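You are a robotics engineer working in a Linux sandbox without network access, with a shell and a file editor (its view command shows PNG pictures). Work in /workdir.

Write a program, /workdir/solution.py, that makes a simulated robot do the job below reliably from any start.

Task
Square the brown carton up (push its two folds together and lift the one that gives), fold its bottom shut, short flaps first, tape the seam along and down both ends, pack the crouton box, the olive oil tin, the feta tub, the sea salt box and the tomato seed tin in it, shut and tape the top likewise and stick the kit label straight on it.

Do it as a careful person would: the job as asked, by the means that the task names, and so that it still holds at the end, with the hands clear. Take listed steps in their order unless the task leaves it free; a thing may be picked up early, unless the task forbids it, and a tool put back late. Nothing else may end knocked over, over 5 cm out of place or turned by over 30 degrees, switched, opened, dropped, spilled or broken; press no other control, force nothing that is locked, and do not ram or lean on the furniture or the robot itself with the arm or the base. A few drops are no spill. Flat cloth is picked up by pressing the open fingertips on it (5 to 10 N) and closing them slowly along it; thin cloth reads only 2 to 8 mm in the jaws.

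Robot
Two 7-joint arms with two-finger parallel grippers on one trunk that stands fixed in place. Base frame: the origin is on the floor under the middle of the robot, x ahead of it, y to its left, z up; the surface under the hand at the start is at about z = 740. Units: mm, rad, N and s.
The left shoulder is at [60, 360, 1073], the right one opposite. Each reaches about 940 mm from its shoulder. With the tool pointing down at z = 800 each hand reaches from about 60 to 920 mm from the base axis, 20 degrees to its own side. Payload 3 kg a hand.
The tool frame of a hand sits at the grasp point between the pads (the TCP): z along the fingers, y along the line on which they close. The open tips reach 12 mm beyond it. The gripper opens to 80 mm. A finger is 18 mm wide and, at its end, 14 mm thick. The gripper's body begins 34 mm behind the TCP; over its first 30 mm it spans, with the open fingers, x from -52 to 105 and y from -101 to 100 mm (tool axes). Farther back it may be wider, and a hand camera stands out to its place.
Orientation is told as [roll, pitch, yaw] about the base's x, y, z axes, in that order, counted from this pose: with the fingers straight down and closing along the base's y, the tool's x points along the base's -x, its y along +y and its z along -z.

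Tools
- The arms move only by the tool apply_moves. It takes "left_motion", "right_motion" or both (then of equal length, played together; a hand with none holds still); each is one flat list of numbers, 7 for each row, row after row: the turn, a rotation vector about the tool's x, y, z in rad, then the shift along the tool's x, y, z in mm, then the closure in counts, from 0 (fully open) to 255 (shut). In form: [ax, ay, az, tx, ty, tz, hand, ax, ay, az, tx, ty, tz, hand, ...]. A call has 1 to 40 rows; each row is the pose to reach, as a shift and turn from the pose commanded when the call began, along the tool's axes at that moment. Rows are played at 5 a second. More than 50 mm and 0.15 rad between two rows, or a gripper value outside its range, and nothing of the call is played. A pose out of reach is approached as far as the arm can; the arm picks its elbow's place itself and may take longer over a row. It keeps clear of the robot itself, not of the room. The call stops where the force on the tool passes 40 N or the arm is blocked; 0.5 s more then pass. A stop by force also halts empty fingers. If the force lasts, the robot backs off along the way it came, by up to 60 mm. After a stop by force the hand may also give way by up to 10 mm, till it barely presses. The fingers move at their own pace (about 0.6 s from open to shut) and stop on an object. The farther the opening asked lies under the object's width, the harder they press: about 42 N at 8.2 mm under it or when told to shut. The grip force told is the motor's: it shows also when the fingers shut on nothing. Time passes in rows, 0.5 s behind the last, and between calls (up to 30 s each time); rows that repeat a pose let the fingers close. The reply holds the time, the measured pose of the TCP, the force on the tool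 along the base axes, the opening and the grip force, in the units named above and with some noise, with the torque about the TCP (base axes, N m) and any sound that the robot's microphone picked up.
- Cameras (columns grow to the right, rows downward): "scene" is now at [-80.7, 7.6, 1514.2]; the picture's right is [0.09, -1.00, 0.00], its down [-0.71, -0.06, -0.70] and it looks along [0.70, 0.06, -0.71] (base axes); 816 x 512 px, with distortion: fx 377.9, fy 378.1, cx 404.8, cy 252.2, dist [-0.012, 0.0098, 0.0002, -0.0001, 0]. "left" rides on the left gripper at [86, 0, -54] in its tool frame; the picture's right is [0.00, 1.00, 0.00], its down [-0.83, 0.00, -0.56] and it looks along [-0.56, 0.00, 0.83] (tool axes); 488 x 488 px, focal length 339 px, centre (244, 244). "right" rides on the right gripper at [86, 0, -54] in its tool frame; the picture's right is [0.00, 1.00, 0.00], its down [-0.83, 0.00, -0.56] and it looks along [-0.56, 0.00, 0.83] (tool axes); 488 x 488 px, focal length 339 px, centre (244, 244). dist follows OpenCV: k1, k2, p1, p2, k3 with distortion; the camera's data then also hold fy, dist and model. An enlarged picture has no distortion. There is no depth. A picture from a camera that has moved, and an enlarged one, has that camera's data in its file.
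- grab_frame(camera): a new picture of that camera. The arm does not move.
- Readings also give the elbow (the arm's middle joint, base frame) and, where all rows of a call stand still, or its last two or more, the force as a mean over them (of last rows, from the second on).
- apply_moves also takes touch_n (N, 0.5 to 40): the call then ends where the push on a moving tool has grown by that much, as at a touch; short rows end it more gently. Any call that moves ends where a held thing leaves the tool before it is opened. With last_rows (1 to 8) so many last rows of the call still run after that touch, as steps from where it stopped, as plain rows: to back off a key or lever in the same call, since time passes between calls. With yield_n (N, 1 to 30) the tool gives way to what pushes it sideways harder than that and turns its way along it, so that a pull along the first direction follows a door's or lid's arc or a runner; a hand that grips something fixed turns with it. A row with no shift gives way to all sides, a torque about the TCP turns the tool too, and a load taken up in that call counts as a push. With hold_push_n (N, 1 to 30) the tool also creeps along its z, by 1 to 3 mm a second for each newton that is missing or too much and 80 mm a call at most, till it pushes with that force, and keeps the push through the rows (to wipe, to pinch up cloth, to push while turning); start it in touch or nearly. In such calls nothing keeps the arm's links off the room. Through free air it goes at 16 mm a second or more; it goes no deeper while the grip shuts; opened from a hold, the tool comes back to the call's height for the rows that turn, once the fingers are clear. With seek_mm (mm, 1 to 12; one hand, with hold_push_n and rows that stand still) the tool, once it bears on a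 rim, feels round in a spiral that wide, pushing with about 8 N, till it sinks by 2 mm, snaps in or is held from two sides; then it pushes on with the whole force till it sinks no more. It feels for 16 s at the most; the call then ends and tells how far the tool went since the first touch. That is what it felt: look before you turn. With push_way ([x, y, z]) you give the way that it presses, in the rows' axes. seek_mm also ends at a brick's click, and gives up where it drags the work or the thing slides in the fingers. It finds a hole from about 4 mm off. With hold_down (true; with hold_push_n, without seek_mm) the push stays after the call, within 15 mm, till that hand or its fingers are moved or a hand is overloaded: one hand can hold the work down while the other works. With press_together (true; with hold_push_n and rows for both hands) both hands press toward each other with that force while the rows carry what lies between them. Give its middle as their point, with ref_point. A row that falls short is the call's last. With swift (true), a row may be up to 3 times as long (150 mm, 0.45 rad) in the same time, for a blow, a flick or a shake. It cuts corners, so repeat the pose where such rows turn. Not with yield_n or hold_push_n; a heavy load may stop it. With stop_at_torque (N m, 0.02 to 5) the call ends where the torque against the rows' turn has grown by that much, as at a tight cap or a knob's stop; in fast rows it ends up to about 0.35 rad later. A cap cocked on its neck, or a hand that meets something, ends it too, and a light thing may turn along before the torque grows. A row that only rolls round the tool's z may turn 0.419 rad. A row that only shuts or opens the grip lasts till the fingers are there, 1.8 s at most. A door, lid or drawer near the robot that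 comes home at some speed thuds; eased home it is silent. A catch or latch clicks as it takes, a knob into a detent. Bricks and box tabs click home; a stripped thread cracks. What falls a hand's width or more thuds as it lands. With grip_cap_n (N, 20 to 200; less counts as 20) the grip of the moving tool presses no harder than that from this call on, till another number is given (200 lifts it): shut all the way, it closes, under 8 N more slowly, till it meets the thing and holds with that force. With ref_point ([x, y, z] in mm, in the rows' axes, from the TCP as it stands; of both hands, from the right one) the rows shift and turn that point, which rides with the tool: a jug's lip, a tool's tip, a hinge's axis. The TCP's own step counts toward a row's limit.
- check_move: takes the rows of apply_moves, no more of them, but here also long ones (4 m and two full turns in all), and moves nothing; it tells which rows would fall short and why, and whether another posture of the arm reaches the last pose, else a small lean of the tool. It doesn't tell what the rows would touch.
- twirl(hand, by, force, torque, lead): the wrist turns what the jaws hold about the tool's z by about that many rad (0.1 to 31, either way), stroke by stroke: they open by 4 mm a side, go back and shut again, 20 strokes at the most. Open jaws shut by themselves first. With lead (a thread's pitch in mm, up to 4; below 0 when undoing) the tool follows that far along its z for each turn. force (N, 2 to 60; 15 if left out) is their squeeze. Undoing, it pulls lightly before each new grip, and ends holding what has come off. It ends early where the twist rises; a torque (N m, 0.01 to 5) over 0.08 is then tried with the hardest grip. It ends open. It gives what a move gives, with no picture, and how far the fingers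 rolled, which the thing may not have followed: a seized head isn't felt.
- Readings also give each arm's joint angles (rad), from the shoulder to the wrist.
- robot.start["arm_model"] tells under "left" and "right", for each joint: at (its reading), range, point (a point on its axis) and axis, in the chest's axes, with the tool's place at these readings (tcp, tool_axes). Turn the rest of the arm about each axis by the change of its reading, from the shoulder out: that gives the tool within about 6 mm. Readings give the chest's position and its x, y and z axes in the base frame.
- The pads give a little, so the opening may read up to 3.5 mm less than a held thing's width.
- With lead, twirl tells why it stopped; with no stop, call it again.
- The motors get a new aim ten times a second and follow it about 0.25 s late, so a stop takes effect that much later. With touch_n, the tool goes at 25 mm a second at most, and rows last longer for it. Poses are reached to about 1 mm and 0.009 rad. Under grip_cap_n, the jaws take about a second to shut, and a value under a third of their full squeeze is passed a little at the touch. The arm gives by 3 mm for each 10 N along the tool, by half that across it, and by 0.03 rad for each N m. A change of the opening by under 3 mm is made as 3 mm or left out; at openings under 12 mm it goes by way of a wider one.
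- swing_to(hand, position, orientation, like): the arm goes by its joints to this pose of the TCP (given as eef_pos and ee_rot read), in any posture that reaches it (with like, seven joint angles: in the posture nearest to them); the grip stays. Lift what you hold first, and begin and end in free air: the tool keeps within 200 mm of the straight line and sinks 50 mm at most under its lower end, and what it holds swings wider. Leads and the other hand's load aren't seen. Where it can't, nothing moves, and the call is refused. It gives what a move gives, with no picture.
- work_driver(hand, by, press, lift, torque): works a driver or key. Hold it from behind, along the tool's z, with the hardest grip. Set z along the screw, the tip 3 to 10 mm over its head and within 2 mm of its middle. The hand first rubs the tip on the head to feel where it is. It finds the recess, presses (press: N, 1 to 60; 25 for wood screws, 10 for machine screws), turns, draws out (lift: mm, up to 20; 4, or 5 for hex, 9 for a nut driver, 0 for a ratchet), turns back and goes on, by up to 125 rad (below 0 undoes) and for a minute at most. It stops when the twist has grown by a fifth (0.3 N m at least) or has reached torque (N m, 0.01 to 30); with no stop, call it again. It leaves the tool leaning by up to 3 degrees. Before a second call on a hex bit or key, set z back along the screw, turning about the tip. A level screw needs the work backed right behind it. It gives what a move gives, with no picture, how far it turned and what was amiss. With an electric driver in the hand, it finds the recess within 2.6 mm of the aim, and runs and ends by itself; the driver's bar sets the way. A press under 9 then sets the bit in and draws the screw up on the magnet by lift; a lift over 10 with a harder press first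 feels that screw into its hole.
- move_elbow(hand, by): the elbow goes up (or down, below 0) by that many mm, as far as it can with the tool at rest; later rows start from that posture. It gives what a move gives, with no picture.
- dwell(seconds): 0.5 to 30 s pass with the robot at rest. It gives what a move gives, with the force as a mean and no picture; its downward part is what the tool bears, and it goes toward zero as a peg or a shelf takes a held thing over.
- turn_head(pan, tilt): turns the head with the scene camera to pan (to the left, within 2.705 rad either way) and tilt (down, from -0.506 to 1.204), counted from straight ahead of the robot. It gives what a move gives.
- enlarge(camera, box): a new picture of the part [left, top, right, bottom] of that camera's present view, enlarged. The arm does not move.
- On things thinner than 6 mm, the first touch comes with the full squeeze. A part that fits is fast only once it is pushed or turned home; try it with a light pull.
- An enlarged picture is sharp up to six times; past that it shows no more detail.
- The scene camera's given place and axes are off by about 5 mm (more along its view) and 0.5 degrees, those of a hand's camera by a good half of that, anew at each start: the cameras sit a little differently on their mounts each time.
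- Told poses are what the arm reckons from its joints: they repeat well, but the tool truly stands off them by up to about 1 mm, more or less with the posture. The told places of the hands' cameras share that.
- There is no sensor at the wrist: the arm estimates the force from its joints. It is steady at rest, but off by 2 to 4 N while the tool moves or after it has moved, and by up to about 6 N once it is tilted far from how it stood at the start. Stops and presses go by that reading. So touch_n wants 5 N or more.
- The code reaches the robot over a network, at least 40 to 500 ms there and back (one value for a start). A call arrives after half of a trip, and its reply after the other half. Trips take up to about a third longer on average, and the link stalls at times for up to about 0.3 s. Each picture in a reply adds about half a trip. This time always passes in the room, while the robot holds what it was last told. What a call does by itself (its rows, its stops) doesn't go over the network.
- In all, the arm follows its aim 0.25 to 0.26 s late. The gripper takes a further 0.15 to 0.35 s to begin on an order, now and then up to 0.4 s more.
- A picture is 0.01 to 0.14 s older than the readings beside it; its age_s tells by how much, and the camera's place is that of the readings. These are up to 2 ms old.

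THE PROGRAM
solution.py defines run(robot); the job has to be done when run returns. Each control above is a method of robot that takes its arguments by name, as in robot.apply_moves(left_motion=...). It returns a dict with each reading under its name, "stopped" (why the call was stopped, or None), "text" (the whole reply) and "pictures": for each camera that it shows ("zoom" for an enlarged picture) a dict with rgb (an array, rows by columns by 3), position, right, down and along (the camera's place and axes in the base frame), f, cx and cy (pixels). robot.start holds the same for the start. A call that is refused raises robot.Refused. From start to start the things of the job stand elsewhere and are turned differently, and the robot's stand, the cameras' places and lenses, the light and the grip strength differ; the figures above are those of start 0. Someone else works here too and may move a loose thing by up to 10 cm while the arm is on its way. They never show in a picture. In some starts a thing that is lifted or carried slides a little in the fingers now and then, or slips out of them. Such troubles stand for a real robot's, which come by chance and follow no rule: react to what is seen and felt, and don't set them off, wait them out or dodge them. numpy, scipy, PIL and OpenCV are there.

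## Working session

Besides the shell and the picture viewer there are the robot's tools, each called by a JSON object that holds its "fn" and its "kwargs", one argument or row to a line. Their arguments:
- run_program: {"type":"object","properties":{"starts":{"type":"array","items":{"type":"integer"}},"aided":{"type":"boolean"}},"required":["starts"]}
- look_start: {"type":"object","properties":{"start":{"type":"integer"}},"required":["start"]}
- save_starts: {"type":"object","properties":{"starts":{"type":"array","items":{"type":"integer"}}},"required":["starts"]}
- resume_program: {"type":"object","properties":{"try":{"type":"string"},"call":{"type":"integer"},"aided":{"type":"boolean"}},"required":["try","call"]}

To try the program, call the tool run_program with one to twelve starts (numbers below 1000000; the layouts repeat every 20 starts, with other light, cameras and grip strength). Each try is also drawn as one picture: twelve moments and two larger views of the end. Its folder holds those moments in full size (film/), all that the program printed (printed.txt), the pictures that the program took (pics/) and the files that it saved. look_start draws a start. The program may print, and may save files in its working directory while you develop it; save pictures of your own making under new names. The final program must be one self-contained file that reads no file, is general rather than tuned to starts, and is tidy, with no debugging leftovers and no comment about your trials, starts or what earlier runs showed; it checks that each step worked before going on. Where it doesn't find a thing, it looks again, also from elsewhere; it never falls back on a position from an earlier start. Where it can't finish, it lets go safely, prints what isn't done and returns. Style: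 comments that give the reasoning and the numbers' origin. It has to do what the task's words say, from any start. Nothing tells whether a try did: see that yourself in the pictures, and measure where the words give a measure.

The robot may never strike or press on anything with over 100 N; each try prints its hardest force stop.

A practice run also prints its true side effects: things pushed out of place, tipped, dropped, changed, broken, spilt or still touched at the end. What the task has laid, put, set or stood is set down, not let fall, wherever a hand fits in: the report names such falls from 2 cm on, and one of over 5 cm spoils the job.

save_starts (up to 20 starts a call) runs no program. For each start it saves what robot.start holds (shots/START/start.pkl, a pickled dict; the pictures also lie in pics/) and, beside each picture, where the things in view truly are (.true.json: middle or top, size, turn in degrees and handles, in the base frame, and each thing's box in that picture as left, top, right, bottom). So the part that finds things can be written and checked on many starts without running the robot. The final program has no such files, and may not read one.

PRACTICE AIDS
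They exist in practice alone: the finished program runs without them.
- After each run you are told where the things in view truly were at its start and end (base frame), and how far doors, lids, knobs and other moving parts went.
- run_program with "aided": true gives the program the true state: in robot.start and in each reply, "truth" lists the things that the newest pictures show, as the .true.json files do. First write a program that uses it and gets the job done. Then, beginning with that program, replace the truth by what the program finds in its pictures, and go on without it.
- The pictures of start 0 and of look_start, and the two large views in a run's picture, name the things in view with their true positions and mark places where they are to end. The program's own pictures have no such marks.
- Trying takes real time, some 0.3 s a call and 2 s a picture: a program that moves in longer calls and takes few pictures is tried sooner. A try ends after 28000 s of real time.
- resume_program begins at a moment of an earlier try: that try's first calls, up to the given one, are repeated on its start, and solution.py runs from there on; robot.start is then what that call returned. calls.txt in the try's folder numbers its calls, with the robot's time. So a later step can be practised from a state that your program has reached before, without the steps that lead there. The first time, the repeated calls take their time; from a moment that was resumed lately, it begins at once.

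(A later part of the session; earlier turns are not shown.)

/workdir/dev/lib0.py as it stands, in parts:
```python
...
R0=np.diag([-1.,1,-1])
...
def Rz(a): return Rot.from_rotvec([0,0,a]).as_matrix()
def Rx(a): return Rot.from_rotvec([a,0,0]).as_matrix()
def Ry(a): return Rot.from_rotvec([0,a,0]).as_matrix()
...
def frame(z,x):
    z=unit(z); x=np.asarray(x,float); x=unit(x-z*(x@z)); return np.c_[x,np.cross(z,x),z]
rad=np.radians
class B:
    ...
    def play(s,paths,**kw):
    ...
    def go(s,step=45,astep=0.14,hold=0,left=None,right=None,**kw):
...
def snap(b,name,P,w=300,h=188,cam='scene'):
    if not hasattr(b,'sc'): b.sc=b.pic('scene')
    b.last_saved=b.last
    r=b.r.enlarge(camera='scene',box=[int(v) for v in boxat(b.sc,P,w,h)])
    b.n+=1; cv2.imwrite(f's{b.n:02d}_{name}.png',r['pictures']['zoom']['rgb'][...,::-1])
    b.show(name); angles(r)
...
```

```bash
cd /workdir
cat > dev/fold.py <<'E'
Z=np.array([0,0,1.])
class Box:
    def __init__(k,c,psi,z): k.Q=Rz(rad(psi)); k.O=np.array([*c,z]); k.f=1
    def W(k,p,R,g): return k.O+k.Q@np.array(p,float),k.Q@R,g
    def endR(k,s,tau=25):
        t=rad(tau); return frame([0,-s*np.cos(t),-np.sin(t)],[0,-s*np.sin(t),np.cos(t)])
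    def h8(k,s,a,r,g,roll=0,gap=0,out=0,up=0):
        a=rad(a); R=k.endR(s); f=k.f
        d=np.array([0,-s*np.sin(a),np.cos(a)]); n=np.array([0,s*np.cos(a),np.sin(a)])
        cs=[R@[x,0,7.5] for x in (-4.5,4.5)]
        m=min(v@n for v in cs)
        p=np.array([f*86.75,s*(120+out),up])+d*r+n*(3.5+4.5+gap)-cs[0]+n*(cs[0]@n-m)
        H=np.array([f*85,0,4]); Qr=Ry(-f*rad(roll))
        return k.W(H+Qr@(p-H),Qr@R,g)
    def push(k,s,al,a,r=58,gap=0,lam=15):
        a=rad(a); la=rad(lam)
        d=np.array([-s*np.sin(a),0,np.cos(a)]); n=np.array([s*np.cos(a),0,np.sin(a)])
        R=frame([-s*np.sin(la),0,-np.cos(la)],[-1,0,0])
        sup=-(R[:,2]@n)*7.5+abs(R[:,0]@n)*4.5+4.5
        return k.W(np.array([s*85,al,4])+d*r+n*(3.5+sup+gap),R,255)
    def outer(k,s,a,r,roll,op,gap=0,tau=25,inw=21):
        "outer finger's lower pad corner on flap A at radius r"
        f=k.f; a=rad(a); R=Ry(-f*rad(roll))@k.endR(s,tau)
        d=np.array([-f*np.sin(a),0,np.cos(a)]); n=np.array([f*np.cos(a),0,np.sin(a)])
        e=Ry(-f*rad(roll))@[f,0,0]
        p=np.array([f*85,s*(120-inw),4])+d*r+n*(3.5+gap+4.5*np.sqrt(max(0,1-(e@n)**2)))-R@[-4.5,0,7.5]-e*op/2
        return k.W(p,R,int(round(255*(1-op/80))))
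def mk(b,C):
    def pl(S,name=None,hold=2):
        if isinstance(S,list): S={'left':[s[0] for s in S],'right':[s[1] for s in S]}
        b.play({h:P+P[-1:]*hold for h,P in S.items()})
        if name: snap(b,name,C,300,188)
    return pl
def J(b): print([np.round(b.last[h+'_joint angles'],1).tolist() for h in ('left','right')])
def fold(b,k,pl):
    two=lambda *a,**kw:(k.h8(1,*a,**kw),k.h8(-1,*a,**kw))
    G=178
    l,r=two(0,35,G,gap=40)
    b.go(left=(l[0]+130*Z,k.Q@Rz(rad(80))@R0),right=(r[0]+130*Z,k.Q@Rz(rad(-80))@R0))
    b.go(left=(l[0]+100*Z,l[1]),right=(r[0]+100*Z,r[1]))
    pl([(l,r)])
    pl([two(0,35,G,gap=8)]+[two(a,35,G) for a in np.arange(0,26,5)])
    pl([two(25,35,232)]*2)
    pl([two(a,np.interp(a,[25,85],[35,21]),232) for a in np.arange(30,86,5)])
    pl([two(85,21,255)]*2)
    pl([two(85,21,255,r) for r in np.arange(0,41,4)],'r40')
    H=lambda s,g,roll,**kw:k.h8(s,85,21,g,roll,**kw)
    pl({'left':[H(1,212,40)]*2})
    pl({'left':[H(1,212,35,up=u) for u in (5,12,25,42)]})
    pl({'left':[H(1,255,35,up=42)]*2},'lre')
    pl({'right':[H(-1,212,40)]*2})
    pl({'right':[H(-1,212,35,up=u) for u in (5,12,25)]+[H(-1,190,35,up=25,out=o) for o in (10,25,50)]},'rout')
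    pl({'left':[H(1,255,a,up=42) for a in (40,45,50,55)]},'r55')
    al=-40
    P=[k.push(-1,al,0,gap=25),k.push(-1,al,0,gap=6)]+[k.push(-1,al,a) for a in np.arange(0,91,5)]
    p,R=b.cmd['right']; b.go(right=(p+[0,-40,140],R,255))
    b.go(right=(P[0][0]+[0,-100,130],P[0][1]))
    b.go(right=(P[0][0]+[0,0,60],),hold=2)
    pl({'right':P[:10]},'n35'); pl({'right':P[10:]+[k.push(-1,al,90,gap=-1)]},'n90')
    pl({'left':[k.outer(1,55,48,55,12)]*2})
    pl({'left':[k.outer(1,55,48,45,25)]*2+[k.outer(1,55,48,35,40)]*2+[k.outer(1,55,48,25,60)]*2+[k.outer(1,55,48,18,80)]*2},'open')
    pl({'left':[k.outer(1,a,np.interp(a,[55,90],[48,45]),np.interp(a,[55,65,85],[18,12,0]),80) for a in np.arange(60,91,5)]+[k.outer(1,90,45,0,80,gap=-2)]},'shut')
    p,R=b.cmd['right']; b.go(right=(p+[0,0,20],R),step=5); b.go(right=(p+[-30,-150,150],R),hold=2); snap(b,'held',k.O,300,188); J(b)
E
cat > dev/e19.py <<'E'
def run(robot):
    b=B(robot); b.g={'left':120,'right':120}
    fold(b,Box((480,-59),12,922.5),mk(b,[480,-60,900]))
E
cat dev/lib0.py dev/aik_lib.py dev/fold.py dev/e19.py > solution.py
```

```text
(no output)
```

{"fn": "resume_program", "kwargs": {
  "try": "runs/021_start4",
  "call": 32,
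  "aided": true
}}

```text
start 4: the program ran to its end; ended at 111 s after 34 calls; force stops 0; side effects: kit carton back is still touched; kit carton back bottom is still touched; picture: runs/028_start4/film.png
truly, at the start (base frame, mm): crouton box middle [308.0, 208.0, 760.0], turned 171.0 degrees; brown carton inside top [374.0, 5.0, 828.0], turned -90.0 degrees; olive oil tin middle [323.0, 390.0, 756.0], turned 52.0 degrees; feta tub middle [449.0, 220.0, 758.0], turned -157.0 degrees; sea salt box middle [461.0, 337.0, 756.0], turned -136.0 degrees; tomato seed tin middle [303.0, -574.0, 751.0], turned -4.0 degrees; kit label middle [554.0, 250.0, 815.0], turned -90.0 degrees; leaflet middle [793.0, -110.0, 873.0], turned -90.0 degrees; brown carton back top flap middle [513.0, -165.0, 752.0], turned to 0.0 degrees (shut 90.0, open 0.0); label feeder middle [580.0, 250.0, 777.0], turned -90.0 degrees; brown carton back wall middle [419.0, -165.0, 752.0], turned to 178.0 degrees (shut 90.0, open 0.0); brown carton front top flap middle [513.0, 5.0, 742.0], turned to 0.0 degrees (shut 90.0, open 0.0); brown carton left top flap middle [509.0, 40.0, 749.0], turned to 0.0 degrees (shut 90.0, open 0.0); brown carton left wall middle [419.0, 40.0, 749.0], turned to 2.0 degrees (shut 90.0, open 0.0); green tape gun middle [448.0, -406.0, 769.0], turned 2.0 degrees; brown carton back bottom flap middle [325.0, -165.0, 752.0], turned to 0.0 degrees (shut 90.0, open 0.0)
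truly, at the end (base frame, mm): brown carton middle [396.0, -111.0, 876.0], turned -54.0 degrees; crouton box middle [307.0, 209.0, 760.0], turned 171.0 degrees; brown carton inside top [467.0, -61.0, 921.0], turned -54.0 degrees; olive oil tin middle [323.0, 390.0, 756.0], turned 52.0 degrees; feta tub middle [449.0, 220.0, 758.0], turned -157.0 degrees; sea salt box middle [461.0, 337.0, 756.0], turned -136.0 degrees; tomato seed tin middle [303.0, -574.0, 751.0], turned -4.0 degrees; kit label middle [554.0, 250.0, 815.0], turned -90.0 degrees; brown carton left bottom flap middle [421.0, 0.0, 924.0], turned to 88.8 degrees (shut 90.0, open 0.0); brown carton left wall middle [397.0, 36.0, 876.0], turned to 88.0 degrees (shut 90.0, open 0.0); brown carton back bottom flap middle [523.0, -27.0, 964.0], turned to 30.6 degrees (shut 90.0, open 0.0); brown carton back wall middle [540.0, -14.0, 876.0], turned to 92.0 degrees (shut 90.0, open 0.0); brown carton front bottom flap middle [424.0, -92.0, 954.0], turned to 51.3 degrees (shut 90.0, open 0.0); brown carton left top flap middle [397.0, 36.0, 787.0], turned to 0.0 degrees (shut 90.0, open 0.0); brown carton right bottom flap middle [515.0, -126.0, 925.0], turned to 88.2 degrees (shut 90.0, open 0.0); brown carton back top flap middle [541.0, -14.0, 783.0], turned to -1.4 degrees (shut 90.0, open 0.0)
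truly, parts that move: brown carton back top flap turns from 90 (shut) to 0 (open) degrees: 0 at the start, -1.4 to 0 on the way, -1.4 at the end; brown carton back wall turns from 90 (shut) to 0 (open) degrees: 178 at the start, 89.8 to 178 on the way, 92 at the end; brown carton front top flap turns from 90 (shut) to 0 (open) degrees: 0 at the start, -1 to 3.7 on the way, 3.7 at the end; brown carton left top flap turns from 90 (shut) to 0 (open) degrees: 0 at the start, 0 to 0 on the way, 0 at the end; brown carton left wall turns from 90 (shut) to 0 (open) degrees: 2 at the start, 2 to 90.2 on the way, 88 at the end; brown carton back bottom flap turns from 90 (shut) to 0 (open) degrees: 0 at the start, 0 to 55.1 on the way, 30.6 at the end; brown carton left bottom flap turns from 90 (shut) to 0 (open) degrees: 0.3 at the start, 0.2 to 102 on the way, 88.8 at the end; brown carton right bottom flap turns from 90 (shut) to 0 (open) degrees: 0.1 at the start, 0.1 to 99.4 on the way, 88.2 at the end
r40 t 74.6 l:536 60 940 F -2 -1 11 o3 r:579 -145 940 F 2 -4 6 o4
     C 397 -76 876 y-78 t90; bbf=36; bw=90; lbf=102; lw=90; rbf=98; rw=90
lre t 80.3 l:512 56 972 F -5 -4 2 o3 r:579 -144 940 F 4 -3 6 o4
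     C 395 -74 877 y-77 t90; bbf=36; bw=91; lbf=85; lw=89; rbf=99; rw=89
rout t 85.0 l:512 56 972 F -3 -2 4 o3 r:576 -197 959 F 2 -4 -1 o20
     C 391 -71 876 y-79 t90; bbf=34; bw=91; lbf=84; lw=89; rbf=87; rw=89
r55 t 86.9 l:499 52 959 F -4 -4 4 o3 r:576 -197 959 F -1 -3 -1 o20
     C 391 -71 877 y-78 t90; bbf=54; bw=92; lbf=86; lw=88; rbf=89; rw=88
n35 t 96.4 l:502 55 960 F 5 -1 3 o3 r:423 -112 984 F -7 -1 2 o0
     C 409 -80 877 y-72 t90; bbf=55; bw=92; fbf=21; lbf=87; lw=88; rbf=89; rw=88
n90 t 99.9 l:501 54 960 F 4 -2 3 o4 r:462 -102 944 F -4 0 8 o0
     C 411 -82 877 y-71 t90; bbf=55; bw=91; fbf=89; ftf=-1; lbf=90; lw=89; rbf=90; rw=89
open t 104.6 l:468 46 954 F -1 1 7 o80 r:463 -103 944 F 1 -1 4 o0
     C 395 -106 876 y-55 t90; bbf=31; bw=92; fbf=89; ftf=4; lbf=90; lw=88; rbf=90; rw=88
shut t 107.3 l:460 45 942 F -3 1 10 o80 r:464 -103 944 F 2 -2 4 o0
     C 395 -106 876 y-55 t90; bbf=33; bw=92; fbf=89; lbf=90; lw=88; rbf=90; rw=88
held t 110.8 l:459 43 940 F -3 -4 5 o80 r:432 -254 1092 F 1 1 -0 o0
     C 396 -111 876 y-54 t90; bbf=31; btf=-1; bw=92; fbf=51; lbf=89; lw=88; rbf=88
[[-0.0, 0.1, 0.5, 2.6, 2.0, 0.8, 0.5], [-0.2, -0.7, 0.5, 2.7, 0.4, 0.9, -0.3]]
```

```bash
cd /workdir
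cat > dev/fold.py <<'E'
Z=np.array([0,0,1.])
def gv(op): return int(round(255*(1-op/80)))
class Box:
    def __init__(k,c,psi,z): k.Q=Rz(rad(psi)); k.O=np.array([*c,z])
    def W(k,p,R,g): return k.O+k.Q@np.array(p,float),k.Q@R,g
    def endR(k,s,f=1,roll=0,tau=25):
        t=rad(tau); Qr=Ry(-f*rad(roll))
        return Qr@frame([0,-s*np.cos(t),-np.sin(t)],[0,-s*np.sin(t),np.cos(t)]),Qr@[f,0,0]
    def inner(k,s,f,a,r,roll,op,gap=0,out=0,xi=18.5):
        a=rad(a); R,e=k.endR(s,f,roll)
        d=np.array([0,-s*np.sin(a),np.cos(a)]); n=np.array([0,s*np.cos(a),np.sin(a)])
        lo=R@[-4.5,0,7.5]; m=min(lo@n,R@[4.5,0,7.5]@n)
        c=np.array([f*xi,s*(120+out),0])+d*r+n*(3.5+4.5*np.sqrt(1-(e@n)**2)+gap+lo@n-m)
        return k.W(c-lo+e*(op/2+14),R,gv(op))
    def outer(k,s,f,a,r,roll,op,gap=0,out=0):
        a=rad(a); R,e=k.endR(s,f,roll)
        d=np.array([-f*np.sin(a),0,np.cos(a)]); n=np.array([f*np.cos(a),0,np.sin(a)])
        p=np.array([f*85,s*(99+out),4])+d*r+n*(3.5+gap+4.5*np.sqrt(max(0,1-(e@n)**2)))-R@[-4.5,0,7.5]-e*op/2
        return k.W(p,R,gv(op))
def mk(b,C):
    def pl(S,name=None,hold=2):
        if isinstance(S,list): S={'left':[s[0] for s in S],'right':[s[1] for s in S]}
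        b.play({h:P+P[-1:]*hold for h,P in S.items()})
        if name: snap(b,name,C,300,188)
    return pl
def J(b): print([np.round(b.last[h+'_joint angles'],1).tolist() for h in ('left','right')])
def fold(b,k,pl,order=(1,-1)):
    I=np.interp
    for n,f in enumerate(order):
        inn=lambda *a,**kw:(k.inner(1,f,*a,**kw),k.inner(-1,f,*a,**kw))
        out=lambda *a,**kw:(k.outer(1,f,*a,**kw),k.outer(-1,f,*a,**kw))
        if n==0:
            l,r=inn(0,35,25,80,gap=40)
            b.go(left=(l[0]+130*Z,k.Q@Rz(rad(80))@R0,0),right=(r[0]+130*Z,k.Q@Rz(rad(-80))@R0,0))
            b.go(left=(l[0]+100*Z,l[1]),right=(r[0]+100*Z,r[1]))
            pl([(l,r)])
            pl([inn(0,35,25,80,gap=8)]+[inn(a,I(a,[25,90],[35,21]),25,80) for a in np.arange(0,101,5)],'short')
        else:
            pl([inn(90,21,25,80,gap=12,out=50)]); pl([inn(90,21,25,80,gap=12,out=o) for o in (30,15,0)]+[inn(90,21,25,80,gap=6)]+[inn(a,21,25,80) for a in (85,90,95,100)],'short')
        pl([inn(100,21,I(o,[38,80],[40,25]),o) for o in np.arange(76,55,-4) for _ in (0,1)],'p56')
        pl([inn(100,21,I(o,[38,80],[40,25]),o) for o in (53,49,45,41,38) for _ in (0,1)],'p38')
        A=[50,55,65,75,90]
        pl([out(a,39,I(a,A,[36,27,16,8,0]),I(a,A,[38,42,55,62,62])) for a in np.arange(50,71,2)],'a70')
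        pl([out(a,39,I(a,A,[36,27,16,8,0]),62) for a in np.arange(72,93,4)],'a92')
        pl([out(a,39,0,62) for a in np.arange(85,29,-5)]+[out(30,39,0,62,out=o) for o in (15,50)],'rest')
E
cat dev/lib0.py dev/aik_lib.py dev/fold.py dev/e19.py > solution.py
```

```text
(no output)
```

{"fn": "resume_program", "kwargs": {
  "try": "runs/021_start4",
  "call": 32,
  "aided": true
}}

```text
start 4: the program ran to its end; ended at 106 s after 29 calls; force stops 0; side effects: none; picture: runs/029_start4/film.png
truly, at the start (base frame, mm): crouton box middle [308.0, 208.0, 760.0], turned 171.0 degrees; brown carton inside top [374.0, 5.0, 828.0], turned -90.0 degrees; olive oil tin middle [323.0, 390.0, 756.0], turned 52.0 degrees; feta tub middle [449.0, 220.0, 758.0], turned -157.0 degrees; sea salt box middle [461.0, 337.0, 756.0], turned -136.0 degrees; tomato seed tin middle [303.0, -574.0, 751.0], turned -4.0 degrees; kit label middle [554.0, 250.0, 815.0], turned -90.0 degrees; leaflet middle [793.0, -110.0, 873.0], turned -90.0 degrees; brown carton back top flap middle [513.0, -165.0, 752.0], turned to 0.0 degrees (shut 90.0, open 0.0); label feeder middle [580.0, 250.0, 777.0], turned -90.0 degrees; brown carton back wall middle [419.0, -165.0, 752.0], turned to 178.0 degrees (shut 90.0, open 0.0); brown carton front top flap middle [513.0, 5.0, 742.0], turned to 0.0 degrees (shut 90.0, open 0.0); brown carton left top flap middle [509.0, 40.0, 749.0], turned to 0.0 degrees (shut 90.0, open 0.0); brown carton left wall middle [419.0, 40.0, 749.0], turned to 2.0 degrees (shut 90.0, open 0.0); green tape gun middle [448.0, -406.0, 769.0], turned 2.0 degrees; brown carton back bottom flap middle [325.0, -165.0, 752.0], turned to 0.0 degrees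 (shut 90.0, open 0.0)
truly, at the end (base frame, mm): brown carton middle [363.0, -88.0, 876.0], turned -76.0 degrees; crouton box middle [307.0, 209.0, 760.0], turned 171.0 degrees; brown carton inside top [448.0, -67.0, 921.0], turned -76.0 degrees; olive oil tin middle [323.0, 390.0, 756.0], turned 52.0 degrees; feta tub middle [449.0, 220.0, 758.0], turned -157.0 degrees; sea salt box middle [461.0, 337.0, 756.0], turned -136.0 degrees; tomato seed tin middle [303.0, -574.0, 751.0], turned -4.0 degrees; kit label middle [554.0, 250.0, 815.0], turned -90.0 degrees; brown carton right bottom flap middle [466.0, -144.0, 930.0], turned to 80.5 degrees (shut 90.0, open 0.0); brown carton left bottom flap middle [429.0, 10.0, 930.0], turned to 80.7 degrees (shut 90.0, open 0.0); brown carton right wall middle [477.0, -186.0, 876.0], turned to 90.0 degrees (shut 90.0, open 0.0); brown carton left wall middle [419.0, 51.0, 876.0], turned to 90.0 degrees (shut 90.0, open 0.0); brown carton front bottom flap middle [363.0, -88.0, 970.0], turned to -0.0 degrees (shut 90.0, open 0.0); brown carton back bottom flap middle [521.0, -49.0, 969.0], turned to 15.0 degrees (shut 90.0, open 0.0); brown carton right top flap middle [476.0, -186.0, 786.0], turned to 0.0 degrees (shut 90.0, open 0.0); brown carton left top flap middle [419.0, 51.0, 786.0], turned to -0.1 degrees (shut 90.0, open 0.0)
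truly, parts that move: brown carton back top flap turns from 90 (shut) to 0 (open) degrees: 0 at the start, 0 to 0 on the way, 0 at the end; brown carton back wall turns from 90 (shut) to 0 (open) degrees: 178 at the start, 89.8 to 178 on the way, 90.1 at the end; brown carton front top flap turns from 90 (shut) to 0 (open) degrees: 0 at the start, 0 to 0 on the way, 0 at the end; brown carton left top flap turns from 90 (shut) to 0 (open) degrees: 0 at the start, -0.1 to 0 on the way, -0.1 at the end; brown carton left wall turns from 90 (shut) to 0 (open) degrees: 2 at the start, 2 to 90.2 on the way, 90 at the end; brown carton back bottom flap turns from 90 (shut) to 0 (open) degrees: 0 at the start, 0 to 39.2 on the way, 15 at the end; brown carton left bottom flap turns from 90 (shut) to 0 (open) degrees: 0.3 at the start, 0.2 to 92.2 on the way, 80.7 at the end; brown carton right bottom flap turns from 90 (shut) to 0 (open) degrees: 0.1 at the start, 0.1 to 91.3 on the way, 80.5 at the end
short t 67.8 l:522 52 959 F -1 -9 8 o80 r:564 -142 959 F 1 3 5 o80
     C 395 -77 876 y-78 t90; bw=90; lbf=88; lw=90; rbf=88; rw=90
p56 t 71.4 l:508 50 957 F -4 -6 8 o56 r:550 -146 957 F 2 1 4 o56
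     C 395 -77 876 y-78 t90; bbf=21; bw=90; lbf=91; lw=90; rbf=91; rw=90
p38 t 75.1 l:498 49 955 F -1 -4 9 o38 r:540 -149 955 F 2 -1 6 o37
     C 393 -78 876 y-78 t90; bbf=39; bw=90; lbf=91; lw=90; rbf=90; rw=90
a70 t 78.4 l:480 46 949 F -3 -2 6 o58 r:523 -155 949 F 3 0 2 o59
     C 354 -86 874 y-78 t89; bbf=17; bw=90; lbf=82; lw=90; rbf=82; rw=90
a92 t 80.7 l:473 47 942 F -2 -1 7 o62 r:517 -158 942 F 0 -3 5 o62
     C 345 -88 876 y-77 t90; bbf=16; bw=90; lbf=81; lw=90; rbf=81; rw=90
rest t 84.6 l:487 100 970 F -3 -2 3 o62 r:551 -201 970 F 1 -3 -2 o62
     C 345 -88 876 y-77 t90; bbf=16; bw=90; lbf=81; lw=90; rbf=81; rw=90
short t 88.9 l:396 29 957 F -4 1 8 o80 r:439 -173 958 F 2 -4 7 o80
     C 346 -88 876 y-77 t90; bbf=16; bw=90; lbf=92; lw=90; rbf=89; rw=90
p56 t 92.4 l:411 33 957 F -4 -2 7 o55 r:454 -170 957 F -0 -5 5 o55
     C 345 -88 876 y-77 t90; bbf=16; bw=90; lbf=91; lw=90; rbf=91; rw=90
p38 t 95.6 l:421 35 954 F -4 -1 6 o38 r:464 -168 954 F 3 -4 6 o37
     C 344 -88 876 y-77 t90; bbf=16; bw=90; lbf=92; lw=90; rbf=90; rw=90
a70 t 99.4 l:439 39 949 F -4 -2 5 o57 r:482 -165 949 F -1 -4 4 o59
     C 381 -82 886 y-77 t95; bbf=16; bw=90; lbf=82; lw=90; rbf=81; rw=90
a92 t 101.7 l:444 40 941 F -4 -1 8 o62 r:488 -164 942 F 1 -1 4 o62
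     C 363 -88 876 y-76 t90; bbf=15; bw=90; lbf=82; lw=90; rbf=81; rw=90
rest t 105.7 l:409 83 970 F -2 -4 2 o62 r:474 -218 970 F -0 -2 -2 o62
     C 363 -88 876 y-76 t90; bbf=15; lbf=81; lw=90; rbf=80; rw=90
```

```bash
cd /workdir; python3 - <<'E'
s=open('dev/fold.py').read()
s=s.replace("def mk(b,C):",'''    def pair(k,s,f,xi,hi,xo,ho,out=0):
        roll=np.degrees(np.arctan2(ho-hi,xo-xi)); op=min(80,np.hypot(ho-hi,xo-xi)-14)
        R,e=k.endR(s,f,roll)
        c=np.array([f*xi,s*(99+out),3.5+hi+4.5*np.cos(rad(roll))])
        return k.W(c-R@[-4.5,0,7.5]+e*(op/2+14),R,gv(op))
def lin(K,n):
    K=np.array(K,float); return [a+(b-a)*t/m for a,b,m in zip(K,K[1:],n) for t in range(1,m+1)]
def mk(b,C):''')
a=s.index("def fold(")
s=s[:a]+'''def fold(b,k,pl,order=(1,-1)):
    I=np.interp
    for n,f in enumerate(order):
        inn=lambda a,r,**kw:(k.inner(1,f,a,r,17,80,xi=12,**kw),k.inner(-1,f,a,r,17,80,xi=12,**kw))
        P=lambda *a,**kw:(k.pair(1,f,*a,**kw),k.pair(-1,f,*a,**kw))
        if n==0:
            l,r=inn(0,35,gap=40)
            b.go(left=(l[0]+130*Z,k.Q@Rz(rad(80))@R0,0),right=(r[0]+130*Z,k.Q@Rz(rad(-80))@R0,0))
            b.go(left=(l[0]+100*Z,l[1]),right=(r[0]+100*Z,r[1]))
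            pl([(l,r)])
            pl([inn(0,35,gap=8)]+[inn(a,I(a,[25,90],[35,21])) for a in np.arange(0,101,5)]+[P(12,-6,102,21.5)],'short')
        else:
            pl([P(12,12,102,39.5,out=50)]); pl([P(12,12,102,39.5,out=o) for o in (30,15,0)]+[P(12,h,102,h+27.5) for h in (8,4,2,0,-2,-4,-6)],'short')
        pl([P(*v) for v in lin([(12,-6,102,21.5),(12,-6,85,30),(12,-6,70,31),(12,-6,53,28)],(4,3,4)) for _ in (0,1)],'pinch')
        pl([P(*v) for v in lin([(12,-6,53,28),(12,1,50,25),(8,7,47.5,22)],(2,1)) for _ in (0,1)],'lift')
        arc=lambda a,r=42:(85-r*np.sin(rad(a))+3.5*np.cos(rad(a)),0.5+r*np.cos(rad(a))+3.5*np.sin(rad(a)))
        pl([P(I(a,[65,72,85],[4,-15,-28]),8,*arc(a)) for a in (66,66,68,68,70,70,72,72,76,80,84,88,91,94)],'a92')
        pl([P(arc(a)[0]-70,arc(a)[1]+4,*arc(a)) for a in np.arange(85,29,-5)]+[P(arc(30)[0]-70,arc(30)[1],*arc(30),out=o) for o in (15,50)],'rest')
'''
open('dev/fold.py','w').write(s)
E
cat dev/lib0.py dev/aik_lib.py dev/fold.py dev/e19.py > solution.py
```

```text
(no output)
```

{"fn": "resume_program", "kwargs": {
  "try": "runs/021_start4",
  "call": 32,
  "aided": true
}}

```text
start 4: the program ran to its end; ended at 104 s after 25 calls; force stops 0; side effects: none; picture: runs/030_start4/film.png
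truly, at the start (base frame, mm): crouton box middle [308.0, 208.0, 760.0], turned 171.0 degrees; brown carton inside top [374.0, 5.0, 828.0], turned -90.0 degrees; olive oil tin middle [323.0, 390.0, 756.0], turned 52.0 degrees; feta tub middle [449.0, 220.0, 758.0], turned -157.0 degrees; sea salt box middle [461.0, 337.0, 756.0], turned -136.0 degrees; tomato seed tin middle [303.0, -574.0, 751.0], turned -4.0 degrees; kit label middle [554.0, 250.0, 815.0], turned -90.0 degrees; leaflet middle [793.0, -110.0, 873.0], turned -90.0 degrees; brown carton back top flap middle [513.0, -165.0, 752.0], turned to 0.0 degrees (shut 90.0, open 0.0); label feeder middle [580.0, 250.0, 777.0], turned -90.0 degrees; brown carton back wall middle [419.0, -165.0, 752.0], turned to 178.0 degrees (shut 90.0, open 0.0); brown carton front top flap middle [513.0, 5.0, 742.0], turned to 0.0 degrees (shut 90.0, open 0.0); brown carton left top flap middle [509.0, 40.0, 749.0], turned to 0.0 degrees (shut 90.0, open 0.0); brown carton left wall middle [419.0, 40.0, 749.0], turned to 2.0 degrees (shut 90.0, open 0.0); green tape gun middle [448.0, -406.0, 769.0], turned 2.0 degrees; brown carton back bottom flap middle [325.0, -165.0, 752.0], turned to 0.0 degrees (shut 90.0, open 0.0)
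truly, at the end (base frame, mm): brown carton middle [358.0, -86.0, 876.0], turned -78.0 degrees; crouton box middle [307.0, 209.0, 760.0], turned 171.0 degrees; brown carton inside top [442.0, -67.0, 921.0], turned -78.0 degrees; olive oil tin middle [323.0, 390.0, 756.0], turned 52.0 degrees; feta tub middle [449.0, 220.0, 758.0], turned -157.0 degrees; sea salt box middle [461.0, 337.0, 756.0], turned -136.0 degrees; tomato seed tin middle [303.0, -574.0, 751.0], turned -4.0 degrees; kit label middle [554.0, 250.0, 815.0], turned -90.0 degrees; brown carton right bottom flap middle [460.0, -144.0, 929.0], turned to 82.7 degrees (shut 90.0, open 0.0); brown carton left bottom flap middle [425.0, 10.0, 930.0], turned to 80.7 degrees (shut 90.0, open 0.0); brown carton right wall middle [469.0, -186.0, 876.0], turned to 89.6 degrees (shut 90.0, open 0.0); brown carton left wall middle [416.0, 52.0, 876.0], turned to 89.6 degrees (shut 90.0, open 0.0); brown carton back bottom flap middle [515.0, -52.0, 968.0], turned to 17.2 degrees (shut 90.0, open 0.0); brown carton front bottom flap middle [358.0, -86.0, 970.0], turned to -0.0 degrees (shut 90.0, open 0.0); brown carton right top flap middle [469.0, -186.0, 787.0], turned to -0.0 degrees (shut 90.0, open 0.0); brown carton left top flap middle [416.0, 52.0, 787.0], turned to 0.0 degrees (shut 90.0, open 0.0)
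truly, parts that move: brown carton back top flap turns from 90 (shut) to 0 (open) degrees: 0 at the start, 0 to 0 on the way, 0 at the end; brown carton back wall turns from 90 (shut) to 0 (open) degrees: 178 at the start, 89.8 to 178 on the way, 90.4 at the end; brown carton front top flap turns from 90 (shut) to 0 (open) degrees: 0 at the start, 0 to 0 on the way, 0 at the end; brown carton left top flap turns from 90 (shut) to 0 (open) degrees: 0 at the start, 0 to 0 on the way, 0 at the end; brown carton left wall turns from 90 (shut) to 0 (open) degrees: 2 at the start, 2 to 90.2 on the way, 89.6 at the end; brown carton back bottom flap turns from 90 (shut) to 0 (open) degrees: 0 at the start, 0 to 42.9 on the way, 17.2 at the end; brown carton left bottom flap turns from 90 (shut) to 0 (open) degrees: 0.3 at the start, 0.2 to 97.3 on the way, 80.7 at the end; brown carton right bottom flap turns from 90 (shut) to 0 (open) degrees: 0.1 at the start, 0.1 to 98.6 on the way, 82.7 at the end
short t 67.7 l:520 52 950 F -0 -9 7 o80 r:561 -144 950 F -1 6 4 o80
     C 395 -77 876 y-78 t90; bw=90; lbf=92; lw=90; rbf=94; rw=90
pinch t 73.4 l:492 49 953 F 0 -4 9 o39 r:535 -152 953 F 3 1 6 o38
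     C 390 -78 876 y-78 t90; bbf=43; bw=90; lbf=95; lw=90; rbf=94; rw=90
STOP stopped in row 4 (right hand): the held thing left the tool; the commanded pose is now the
lift t 75.1 l:493 49 956 F -3 -2 5 o32 r:536 -152 957 F 2 -3 2 o31
     C 384 -79 876 y-78 t90; bbf=39; bw=90; lbf=86; lw=90; rbf=86; rw=90
a92 t 79.4 l:472 46 942 F -2 -3 9 o57 r:516 -157 942 F 2 -2 6 o56
     C 350 -86 876 y-78 t90; bbf=18; bw=90; lbf=81; lw=90; rbf=83; rw=90
rest t 83.3 l:485 99 975 F -1 -3 -0 o57 r:550 -202 975 F 1 -3 -1 o56
     C 350 -86 876 y-78 t90; bbf=18; bw=90; lbf=81; lw=90; rbf=83; rw=90
short t 88.0 l:397 29 948 F -1 -6 7 o80 r:441 -173 948 F 0 -2 6 o80
     C 350 -86 876 y-78 t90; bbf=18; bw=90; lbf=96; lw=90; rbf=99; rw=90
pinch t 93.6 l:425 35 952 F -4 -4 10 o38 r:469 -167 952 F 1 -1 6 o39
     C 349 -86 876 y-78 t90; bbf=18; bw=91; lbf=97; lw=89; rbf=98; rw=89
lift t 96.1 l:426 36 953 F -2 -3 0 o27 r:469 -168 953 F -1 -2 -2 o27
     C 353 -85 876 y-78 t90; bbf=18; bw=90; lbf=81; lw=90; rbf=83; rw=90
a92 t 100.1 l:443 40 942 F -3 -2 7 o56 r:486 -164 942 F -0 -2 3 o57
     C 358 -85 876 y-78 t90; bbf=17; bw=90; lbf=88; lw=90; rbf=88; rw=90
rest t 104.0 l:408 83 975 F -4 -4 2 o56 r:472 -218 975 F 2 -2 -1 o57
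     C 358 -86 876 y-78 t90; bbf=17; lbf=81; lw=90; rbf=83; rw=90
```

```bash
cd /workdir
python3 - <<'E'
s=open('dev/fold.py').read()
a=s.index("        pl([P(*v) for v in lin([(12,-6,102")
s=s[:a]+'''        K=[(12,-6,102,21.5),(12,-6,85,30),(12,-6,70,29),(12,-6,56,21.5),(12,-6,49,14)]
        pl([P(*v) for v in lin(K[:4],(4,3,4)) for _ in (0,1)],'pinch')
        pl([P(*v) for v in lin(K[3:],(3,)) for _ in (0,1)],'deep')
        pl([P(*v) for v in lin(K[:0:-1],(3,4,3)) for _ in (0,1)]+[P(12,h,88,h+36) for h in (-3,0,4,10,14)]+[P(12,14,88,50,out=o) for o in (15,50)],'rest')
def shut(b,k,pl):
    def push(s,al,a,r=58,gap=0,lam=15):
        a=rad(a); la=rad(lam)
        d=np.array([-s*np.sin(a),0,np.cos(a)]); n=np.array([s*np.cos(a),0,np.sin(a)])
        R=frame([-s*np.sin(la),0,-np.cos(la)],[-1,0,0])
        sup=-(R[:,2]@n)*7.5+abs(R[:,0]@n)*4.5+4.5
        return k.W(np.array([s*85,al,4])+d*r+n*(3.5+sup+gap),R,255)
'''
s=s.replace("[inn(a,I(a,[25,90],[35,21])) for a in np.arange(0,101,5)]","[inn(a,I(a,[25,80,100],[35,18.5,21])) for a in np.arange(0,101,5)]")
open('dev/fold.py','w').write(s)
E
cat dev/lib0.py dev/aik_lib.py dev/fold.py dev/e19.py > solution.py
```

```text
(no output)
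```

{"fn": "resume_program", "kwargs": {
  "try": "runs/021_start4",
  "call": 32,
  "aided": true
}}

```text
start 4: the program ran to its end; ended at 95 s after 21 calls; force stops 3, the hardest at 55 N; side effects: none; picture: runs/031_start4/film.png
truly, at the start (base frame, mm): crouton box middle [308.0, 208.0, 760.0], turned 171.0 degrees; brown carton inside top [374.0, 5.0, 828.0], turned -90.0 degrees; olive oil tin middle [323.0, 390.0, 756.0], turned 52.0 degrees; feta tub middle [449.0, 220.0, 758.0], turned -157.0 degrees; sea salt box middle [461.0, 337.0, 756.0], turned -136.0 degrees; tomato seed tin middle [303.0, -574.0, 751.0], turned -4.0 degrees; kit label middle [554.0, 250.0, 815.0], turned -90.0 degrees; leaflet middle [793.0, -110.0, 873.0], turned -90.0 degrees; brown carton back top flap middle [513.0, -165.0, 752.0], turned to 0.0 degrees (shut 90.0, open 0.0); label feeder middle [580.0, 250.0, 777.0], turned -90.0 degrees; brown carton back wall middle [419.0, -165.0, 752.0], turned to 178.0 degrees (shut 90.0, open 0.0); brown carton front top flap middle [513.0, 5.0, 742.0], turned to 0.0 degrees (shut 90.0, open 0.0); brown carton left top flap middle [509.0, 40.0, 749.0], turned to 0.0 degrees (shut 90.0, open 0.0); brown carton left wall middle [419.0, 40.0, 749.0], turned to 2.0 degrees (shut 90.0, open 0.0); green tape gun middle [448.0, -406.0, 769.0], turned 2.0 degrees; brown carton back bottom flap middle [325.0, -165.0, 752.0], turned to 0.0 degrees (shut 90.0, open 0.0)
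truly, at the end (base frame, mm): brown carton middle [378.0, -97.0, 876.0], turned -78.0 degrees; crouton box middle [307.0, 209.0, 760.0], turned 171.0 degrees; brown carton inside top [463.0, -80.0, 921.0], turned -78.0 degrees; olive oil tin middle [323.0, 390.0, 756.0], turned 52.0 degrees; feta tub middle [449.0, 220.0, 758.0], turned -157.0 degrees; sea salt box middle [461.0, 337.0, 756.0], turned -136.0 degrees; tomato seed tin middle [303.0, -574.0, 751.0], turned -4.0 degrees; kit label middle [554.0, 250.0, 815.0], turned -90.0 degrees; brown carton right bottom flap middle [480.0, -159.0, 926.0], turned to 87.0 degrees (shut 90.0, open 0.0); brown carton right wall middle [488.0, -202.0, 876.0], turned to 88.2 degrees (shut 90.0, open 0.0); brown carton left bottom flap middle [446.0, -4.0, 934.0], turned to 75.5 degrees (shut 90.0, open 0.0); brown carton left wall middle [439.0, 37.0, 876.0], turned to 88.2 degrees (shut 90.0, open 0.0); brown carton front bottom flap middle [376.0, -97.0, 970.0], turned to -1.9 degrees (shut 90.0, open 0.0); brown carton back bottom flap middle [537.0, -70.0, 969.0], turned to 16.2 degrees (shut 90.0, open 0.0); brown carton right top flap middle [488.0, -202.0, 787.0], turned to -0.0 degrees (shut 90.0, open 0.0); brown carton left top flap middle [439.0, 37.0, 787.0], turned to 0.0 degrees (shut 90.0, open 0.0)
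truly, parts that move: brown carton back top flap turns from 90 (shut) to 0 (open) degrees: 0 at the start, 0 to 0 on the way, 0 at the end; brown carton back wall turns from 90 (shut) to 0 (open) degrees: 178 at the start, 89.8 to 178 on the way, 90.3 at the end; brown carton front top flap turns from 90 (shut) to 0 (open) degrees: 0 at the start, 0 to 0 on the way, 0 at the end; brown carton left top flap turns from 90 (shut) to 0 (open) degrees: 0 at the start, 0 to 0 on the way, 0 at the end; brown carton left wall turns from 90 (shut) to 0 (open) degrees: 2 at the start, 2 to 90.2 on the way, 88.2 at the end; brown carton back bottom flap turns from 90 (shut) to 0 (open) degrees: 0 at the start, 0 to 53.2 on the way, 16.2 at the end; brown carton left bottom flap turns from 90 (shut) to 0 (open) degrees: 0.3 at the start, 0.2 to 93.8 on the way, 75.5 at the end; brown carton right bottom flap turns from 90 (shut) to 0 (open) degrees: 0.1 at the start, 0.1 to 94 on the way, 87 at the end
short t 67.7 l:520 54 950 F 0 -4 8 o80 r:562 -146 949 F -0 1 5 o80
     C 395 -77 876 y-78 t90; bw=90; lbf=94; lw=90; rbf=94; rw=90
pinch t 73.4 l:495 50 952 F -1 -2 15 o38 r:538 -152 952 F 2 -0 7 o39
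     C 386 -79 876 y-78 t90; bbf=38; bw=90; lbf=91; lw=90; rbf=91; rw=90
deep t 75.7 l:493 50 949 F -3 -2 14 o28 r:536 -152 949 F 3 -3 12 o28
     C 383 -79 876 y-78 t90; bbf=53; bw=90; lbf=88; lw=90; rbf=88; rw=90
rest t 82.2 l:500 103 971 F -4 -4 2 o69 r:565 -198 971 F 1 -3 -0 o70
     C 383 -79 876 y-78 t90; bbf=23; bw=90; lbf=83; lw=90; rbf=84; rw=90
STOP stopped in row 4 (right hand): the force on the tool passed its limit at 48 N (the reading
short t 85.6 l:395 55 962 F -4 1 2 o80 r:449 -201 965 F 1 -7 -2 o80
     C 383 -81 876 y-78 t90; bbf=23; lbf=83; lw=90; rbf=84; rw=90
STOP stopped in row 2 (right hand): the force on the tool passed its limit at 50 N (the reading
pinch t 86.7 l:394 53 954 F -4 1 -0 o77 r:451 -202 960 F 1 -7 0 o80
     C 385 -82 876 y-77 t90; bbf=22; fbf=1; lbf=83; lw=90; rbf=84; rw=90
STOP stopped in row 3 (left hand): the force on the tool passed its limit at 55 N (the readings
deep t 87.9 l:412 56 952 F -4 -2 0 o38 r:465 -196 953 F 1 -1 -2 o34
     C 400 -82 876 y-77 t90; bbf=19; fbf=5; lbf=82; lw=90; rbf=82; rw=90
rest t 94.4 l:395 80 972 F -4 -3 1 o69 r:460 -223 972 F 1 -3 -2 o70
     C 378 -97 876 y-78 t90; bbf=16; fbf=-2; lbf=76; lw=88; rbf=87; rw=88
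```

```bash
cd /workdir; cat > dev/e21.py <<'E'
def run(robot):
    b=B(robot)
    def F(h,z0): return np.round(np.array(robot.dwell(seconds=0.5)[h+'_ft_force'])-z0,1)
    Rr=R0; Rt=Rx(rad(35))@R0
    b.go(left=([419,60,800],R0,255),right=([419,-200,800],R0,255),hold=3)
    b.go(left=([419,60,772],),right=([419,-200,772],),step=10,hold=2)
    zl=F('left',0); zr=F('right',0)
    b.go(right=([419,-200,758],),step=2,hold=2); print('press',F('right',zr))
    for x in (421,423,426,430,440): b.go(right=([x,-200,758],),step=2,hold=1); print(x,F('right',zr),b.last['right_eef_pos'])
    robot.dwell(seconds=5); print('creep',F('right',zr))
    b.go(right=([440,-200,772],),step=3); snap(b,'a',[419,-80,750])
    b.go(left=([419,60,750],),step=2,hold=2); print('L',F('left',zl))
    b.go(right=([440,-200,762],),step=2,hold=2); print('press',F('right',zr))
    for x in (438,436,433,428,420): b.go(right=([x,-200,762],),step=2,hold=1); print(x,F('right',zr),b.last['right_eef_pos'])
    robot.dwell(seconds=5); print('creep',F('right',zr)); snap(b,'b',[419,-80,750])
E
cat dev/lib0.py dev/e21.py > solution.py
```

```text
(no output)
```

{"fn": "run_program", "kwargs": {
  "starts": [4],
  "aided": true
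}}

```text
start 4: the program ran to its end; ended at 56 s after 38 calls; force stops 0; side effects: kit carton back is still touched; kit carton left is still touched; picture: runs/032_start4/film.png
truly, at the start (base frame, mm): crouton box middle [308.0, 208.0, 760.0], turned 171.0 degrees; brown carton inside top [374.0, 5.0, 828.0], turned -90.0 degrees; olive oil tin middle [323.0, 390.0, 756.0], turned 52.0 degrees; feta tub middle [449.0, 220.0, 758.0], turned -157.0 degrees; sea salt box middle [461.0, 337.0, 756.0], turned -136.0 degrees; tomato seed tin middle [303.0, -574.0, 751.0], turned -4.0 degrees; kit label middle [554.0, 250.0, 815.0], turned -90.0 degrees; leaflet middle [793.0, -110.0, 873.0], turned -90.0 degrees; brown carton back top flap middle [513.0, -165.0, 752.0], turned to 0.0 degrees (shut 90.0, open 0.0); label feeder middle [580.0, 250.0, 777.0], turned -90.0 degrees; brown carton back wall middle [419.0, -165.0, 752.0], turned to 178.0 degrees (shut 90.0, open 0.0); brown carton front top flap middle [513.0, 5.0, 742.0], turned to 0.0 degrees (shut 90.0, open 0.0); brown carton left top flap middle [509.0, 40.0, 749.0], turned to 0.0 degrees (shut 90.0, open 0.0); brown carton left wall middle [419.0, 40.0, 749.0], turned to 2.0 degrees (shut 90.0, open 0.0); green tape gun middle [448.0, -406.0, 769.0], turned 2.0 degrees; brown carton back bottom flap middle [325.0, -165.0, 752.0], turned to 0.0 degrees (shut 90.0, open 0.0)
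truly, at the end (base frame, mm): brown carton middle [433.0, 5.0, 742.0], turned -89.0 degrees; crouton box middle [308.0, 208.0, 760.0], turned 171.0 degrees; brown carton inside top [388.0, 4.0, 828.0], turned -89.0 degrees; olive oil tin middle [323.0, 390.0, 756.0], turned 52.0 degrees; feta tub middle [449.0, 220.0, 758.0], turned -157.0 degrees; sea salt box middle [461.0, 337.0, 756.0], turned -136.0 degrees; tomato seed tin middle [303.0, -574.0, 751.0], turned -4.0 degrees; kit label middle [554.0, 250.0, 815.0], turned -90.0 degrees; brown carton left wall middle [432.0, 40.0, 748.0], turned to 2.0 degrees (shut 90.0, open 0.0); brown carton back wall middle [435.0, -165.0, 752.0], turned to 178.0 degrees (shut 90.0, open 0.0); brown carton right bottom flap middle [346.0, -202.0, 745.0], turned to 0.0 degrees (shut 90.0, open 0.0); brown carton left bottom flap middle [342.0, 38.0, 748.0], turned to 0.0 degrees (shut 90.0, open 0.0); brown carton back bottom flap middle [341.0, -167.0, 752.0], turned to 0.0 degrees (shut 90.0, open 0.0); brown carton front bottom flap middle [339.0, 3.0, 742.0], turned to 0.0 degrees (shut 90.0, open 0.0); brown carton left top flap middle [522.0, 41.0, 748.0], turned to 0.0 degrees (shut 90.0, open 0.0); brown carton back top flap middle [529.0, -164.0, 752.0], turned to 0.0 degrees (shut 90.0, open 0.0)
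truly, parts that move: brown carton back top flap turns from 90 (shut) to 0 (open) degrees: 0 at the start, 0 to 0 on the way, 0 at the end; brown carton back wall turns from 90 (shut) to 0 (open) degrees: 178 at the start, 178 to 178 on the way, 178 at the end; brown carton front top flap turns from 90 (shut) to 0 (open) degrees: 0 at the start, 0 to 0 on the way, -0 at the end; brown carton left top flap turns from 90 (shut) to 0 (open) degrees: 0 at the start, 0 to 0 on the way, 0 at the end; brown carton left wall turns from 90 (shut) to 0 (open) degrees: 2 at the start, 2 to 2 on the way, 2 at the end; brown carton back bottom flap turns from 90 (shut) to 0 (open) degrees: 0 at the start, 0 to 0 on the way, 0 at the end; brown carton left bottom flap turns from 90 (shut) to 0 (open) degrees: 0 at the start, 0 to 0 on the way, 0 at the end; brown carton front bottom flap turns from 90 (shut) to 0 (open) degrees: 0 at the start, 0 to 0 on the way, 0 at the end
press [-4.3 -3.2 15.6]
421 [-6.9 -2.9 15. ] [419.5, -200.3, 762.5]
423 [-6.5 -0.6 13.8] [421.5, -200.1, 762.6]
426 [-8.8  0.9 13.9] [425.0, -199.6, 762.4]
430 [-5.6 -1.1 12.9] [429.0, -199.2, 762.5]
440 [-6.3 -1.2 11.3] [438.5, -199.3, 762.6]
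creep [-6.  -1.1 11.1]
a t 30.2 l:418 60 772 F 1 0 -0 o0 r:440 -200 772 F 1 1 -0 o0
     C 433 6 742 y-88 t0; bw=178; lw=2
L [-7.7  4.9 29.8]
press [-2.8 -1.1  7.6]
438 [ 1.3 -1.7  6.6] [440.1, -200.1, 765.4]
436 [5.1 1.1 6.3] [439.3, -200.2, 765.7]
433 [7.1 0.8 6. ] [436.1, -200.4, 765.5]
428 [ 5.9 -0.8  6.7] [430.5, -200.3, 765.5]
420 [5.  1.2 7.1] [422.7, -199.7, 765.7]
creep [3.4 0.8 7.8]
b t 48.1 l:420 59 761 F -5 2 28 o0 r:423 -200 766 F 6 2 7 o0
     C 433 5 742 y-89 t0; bw=178; lw=2
```

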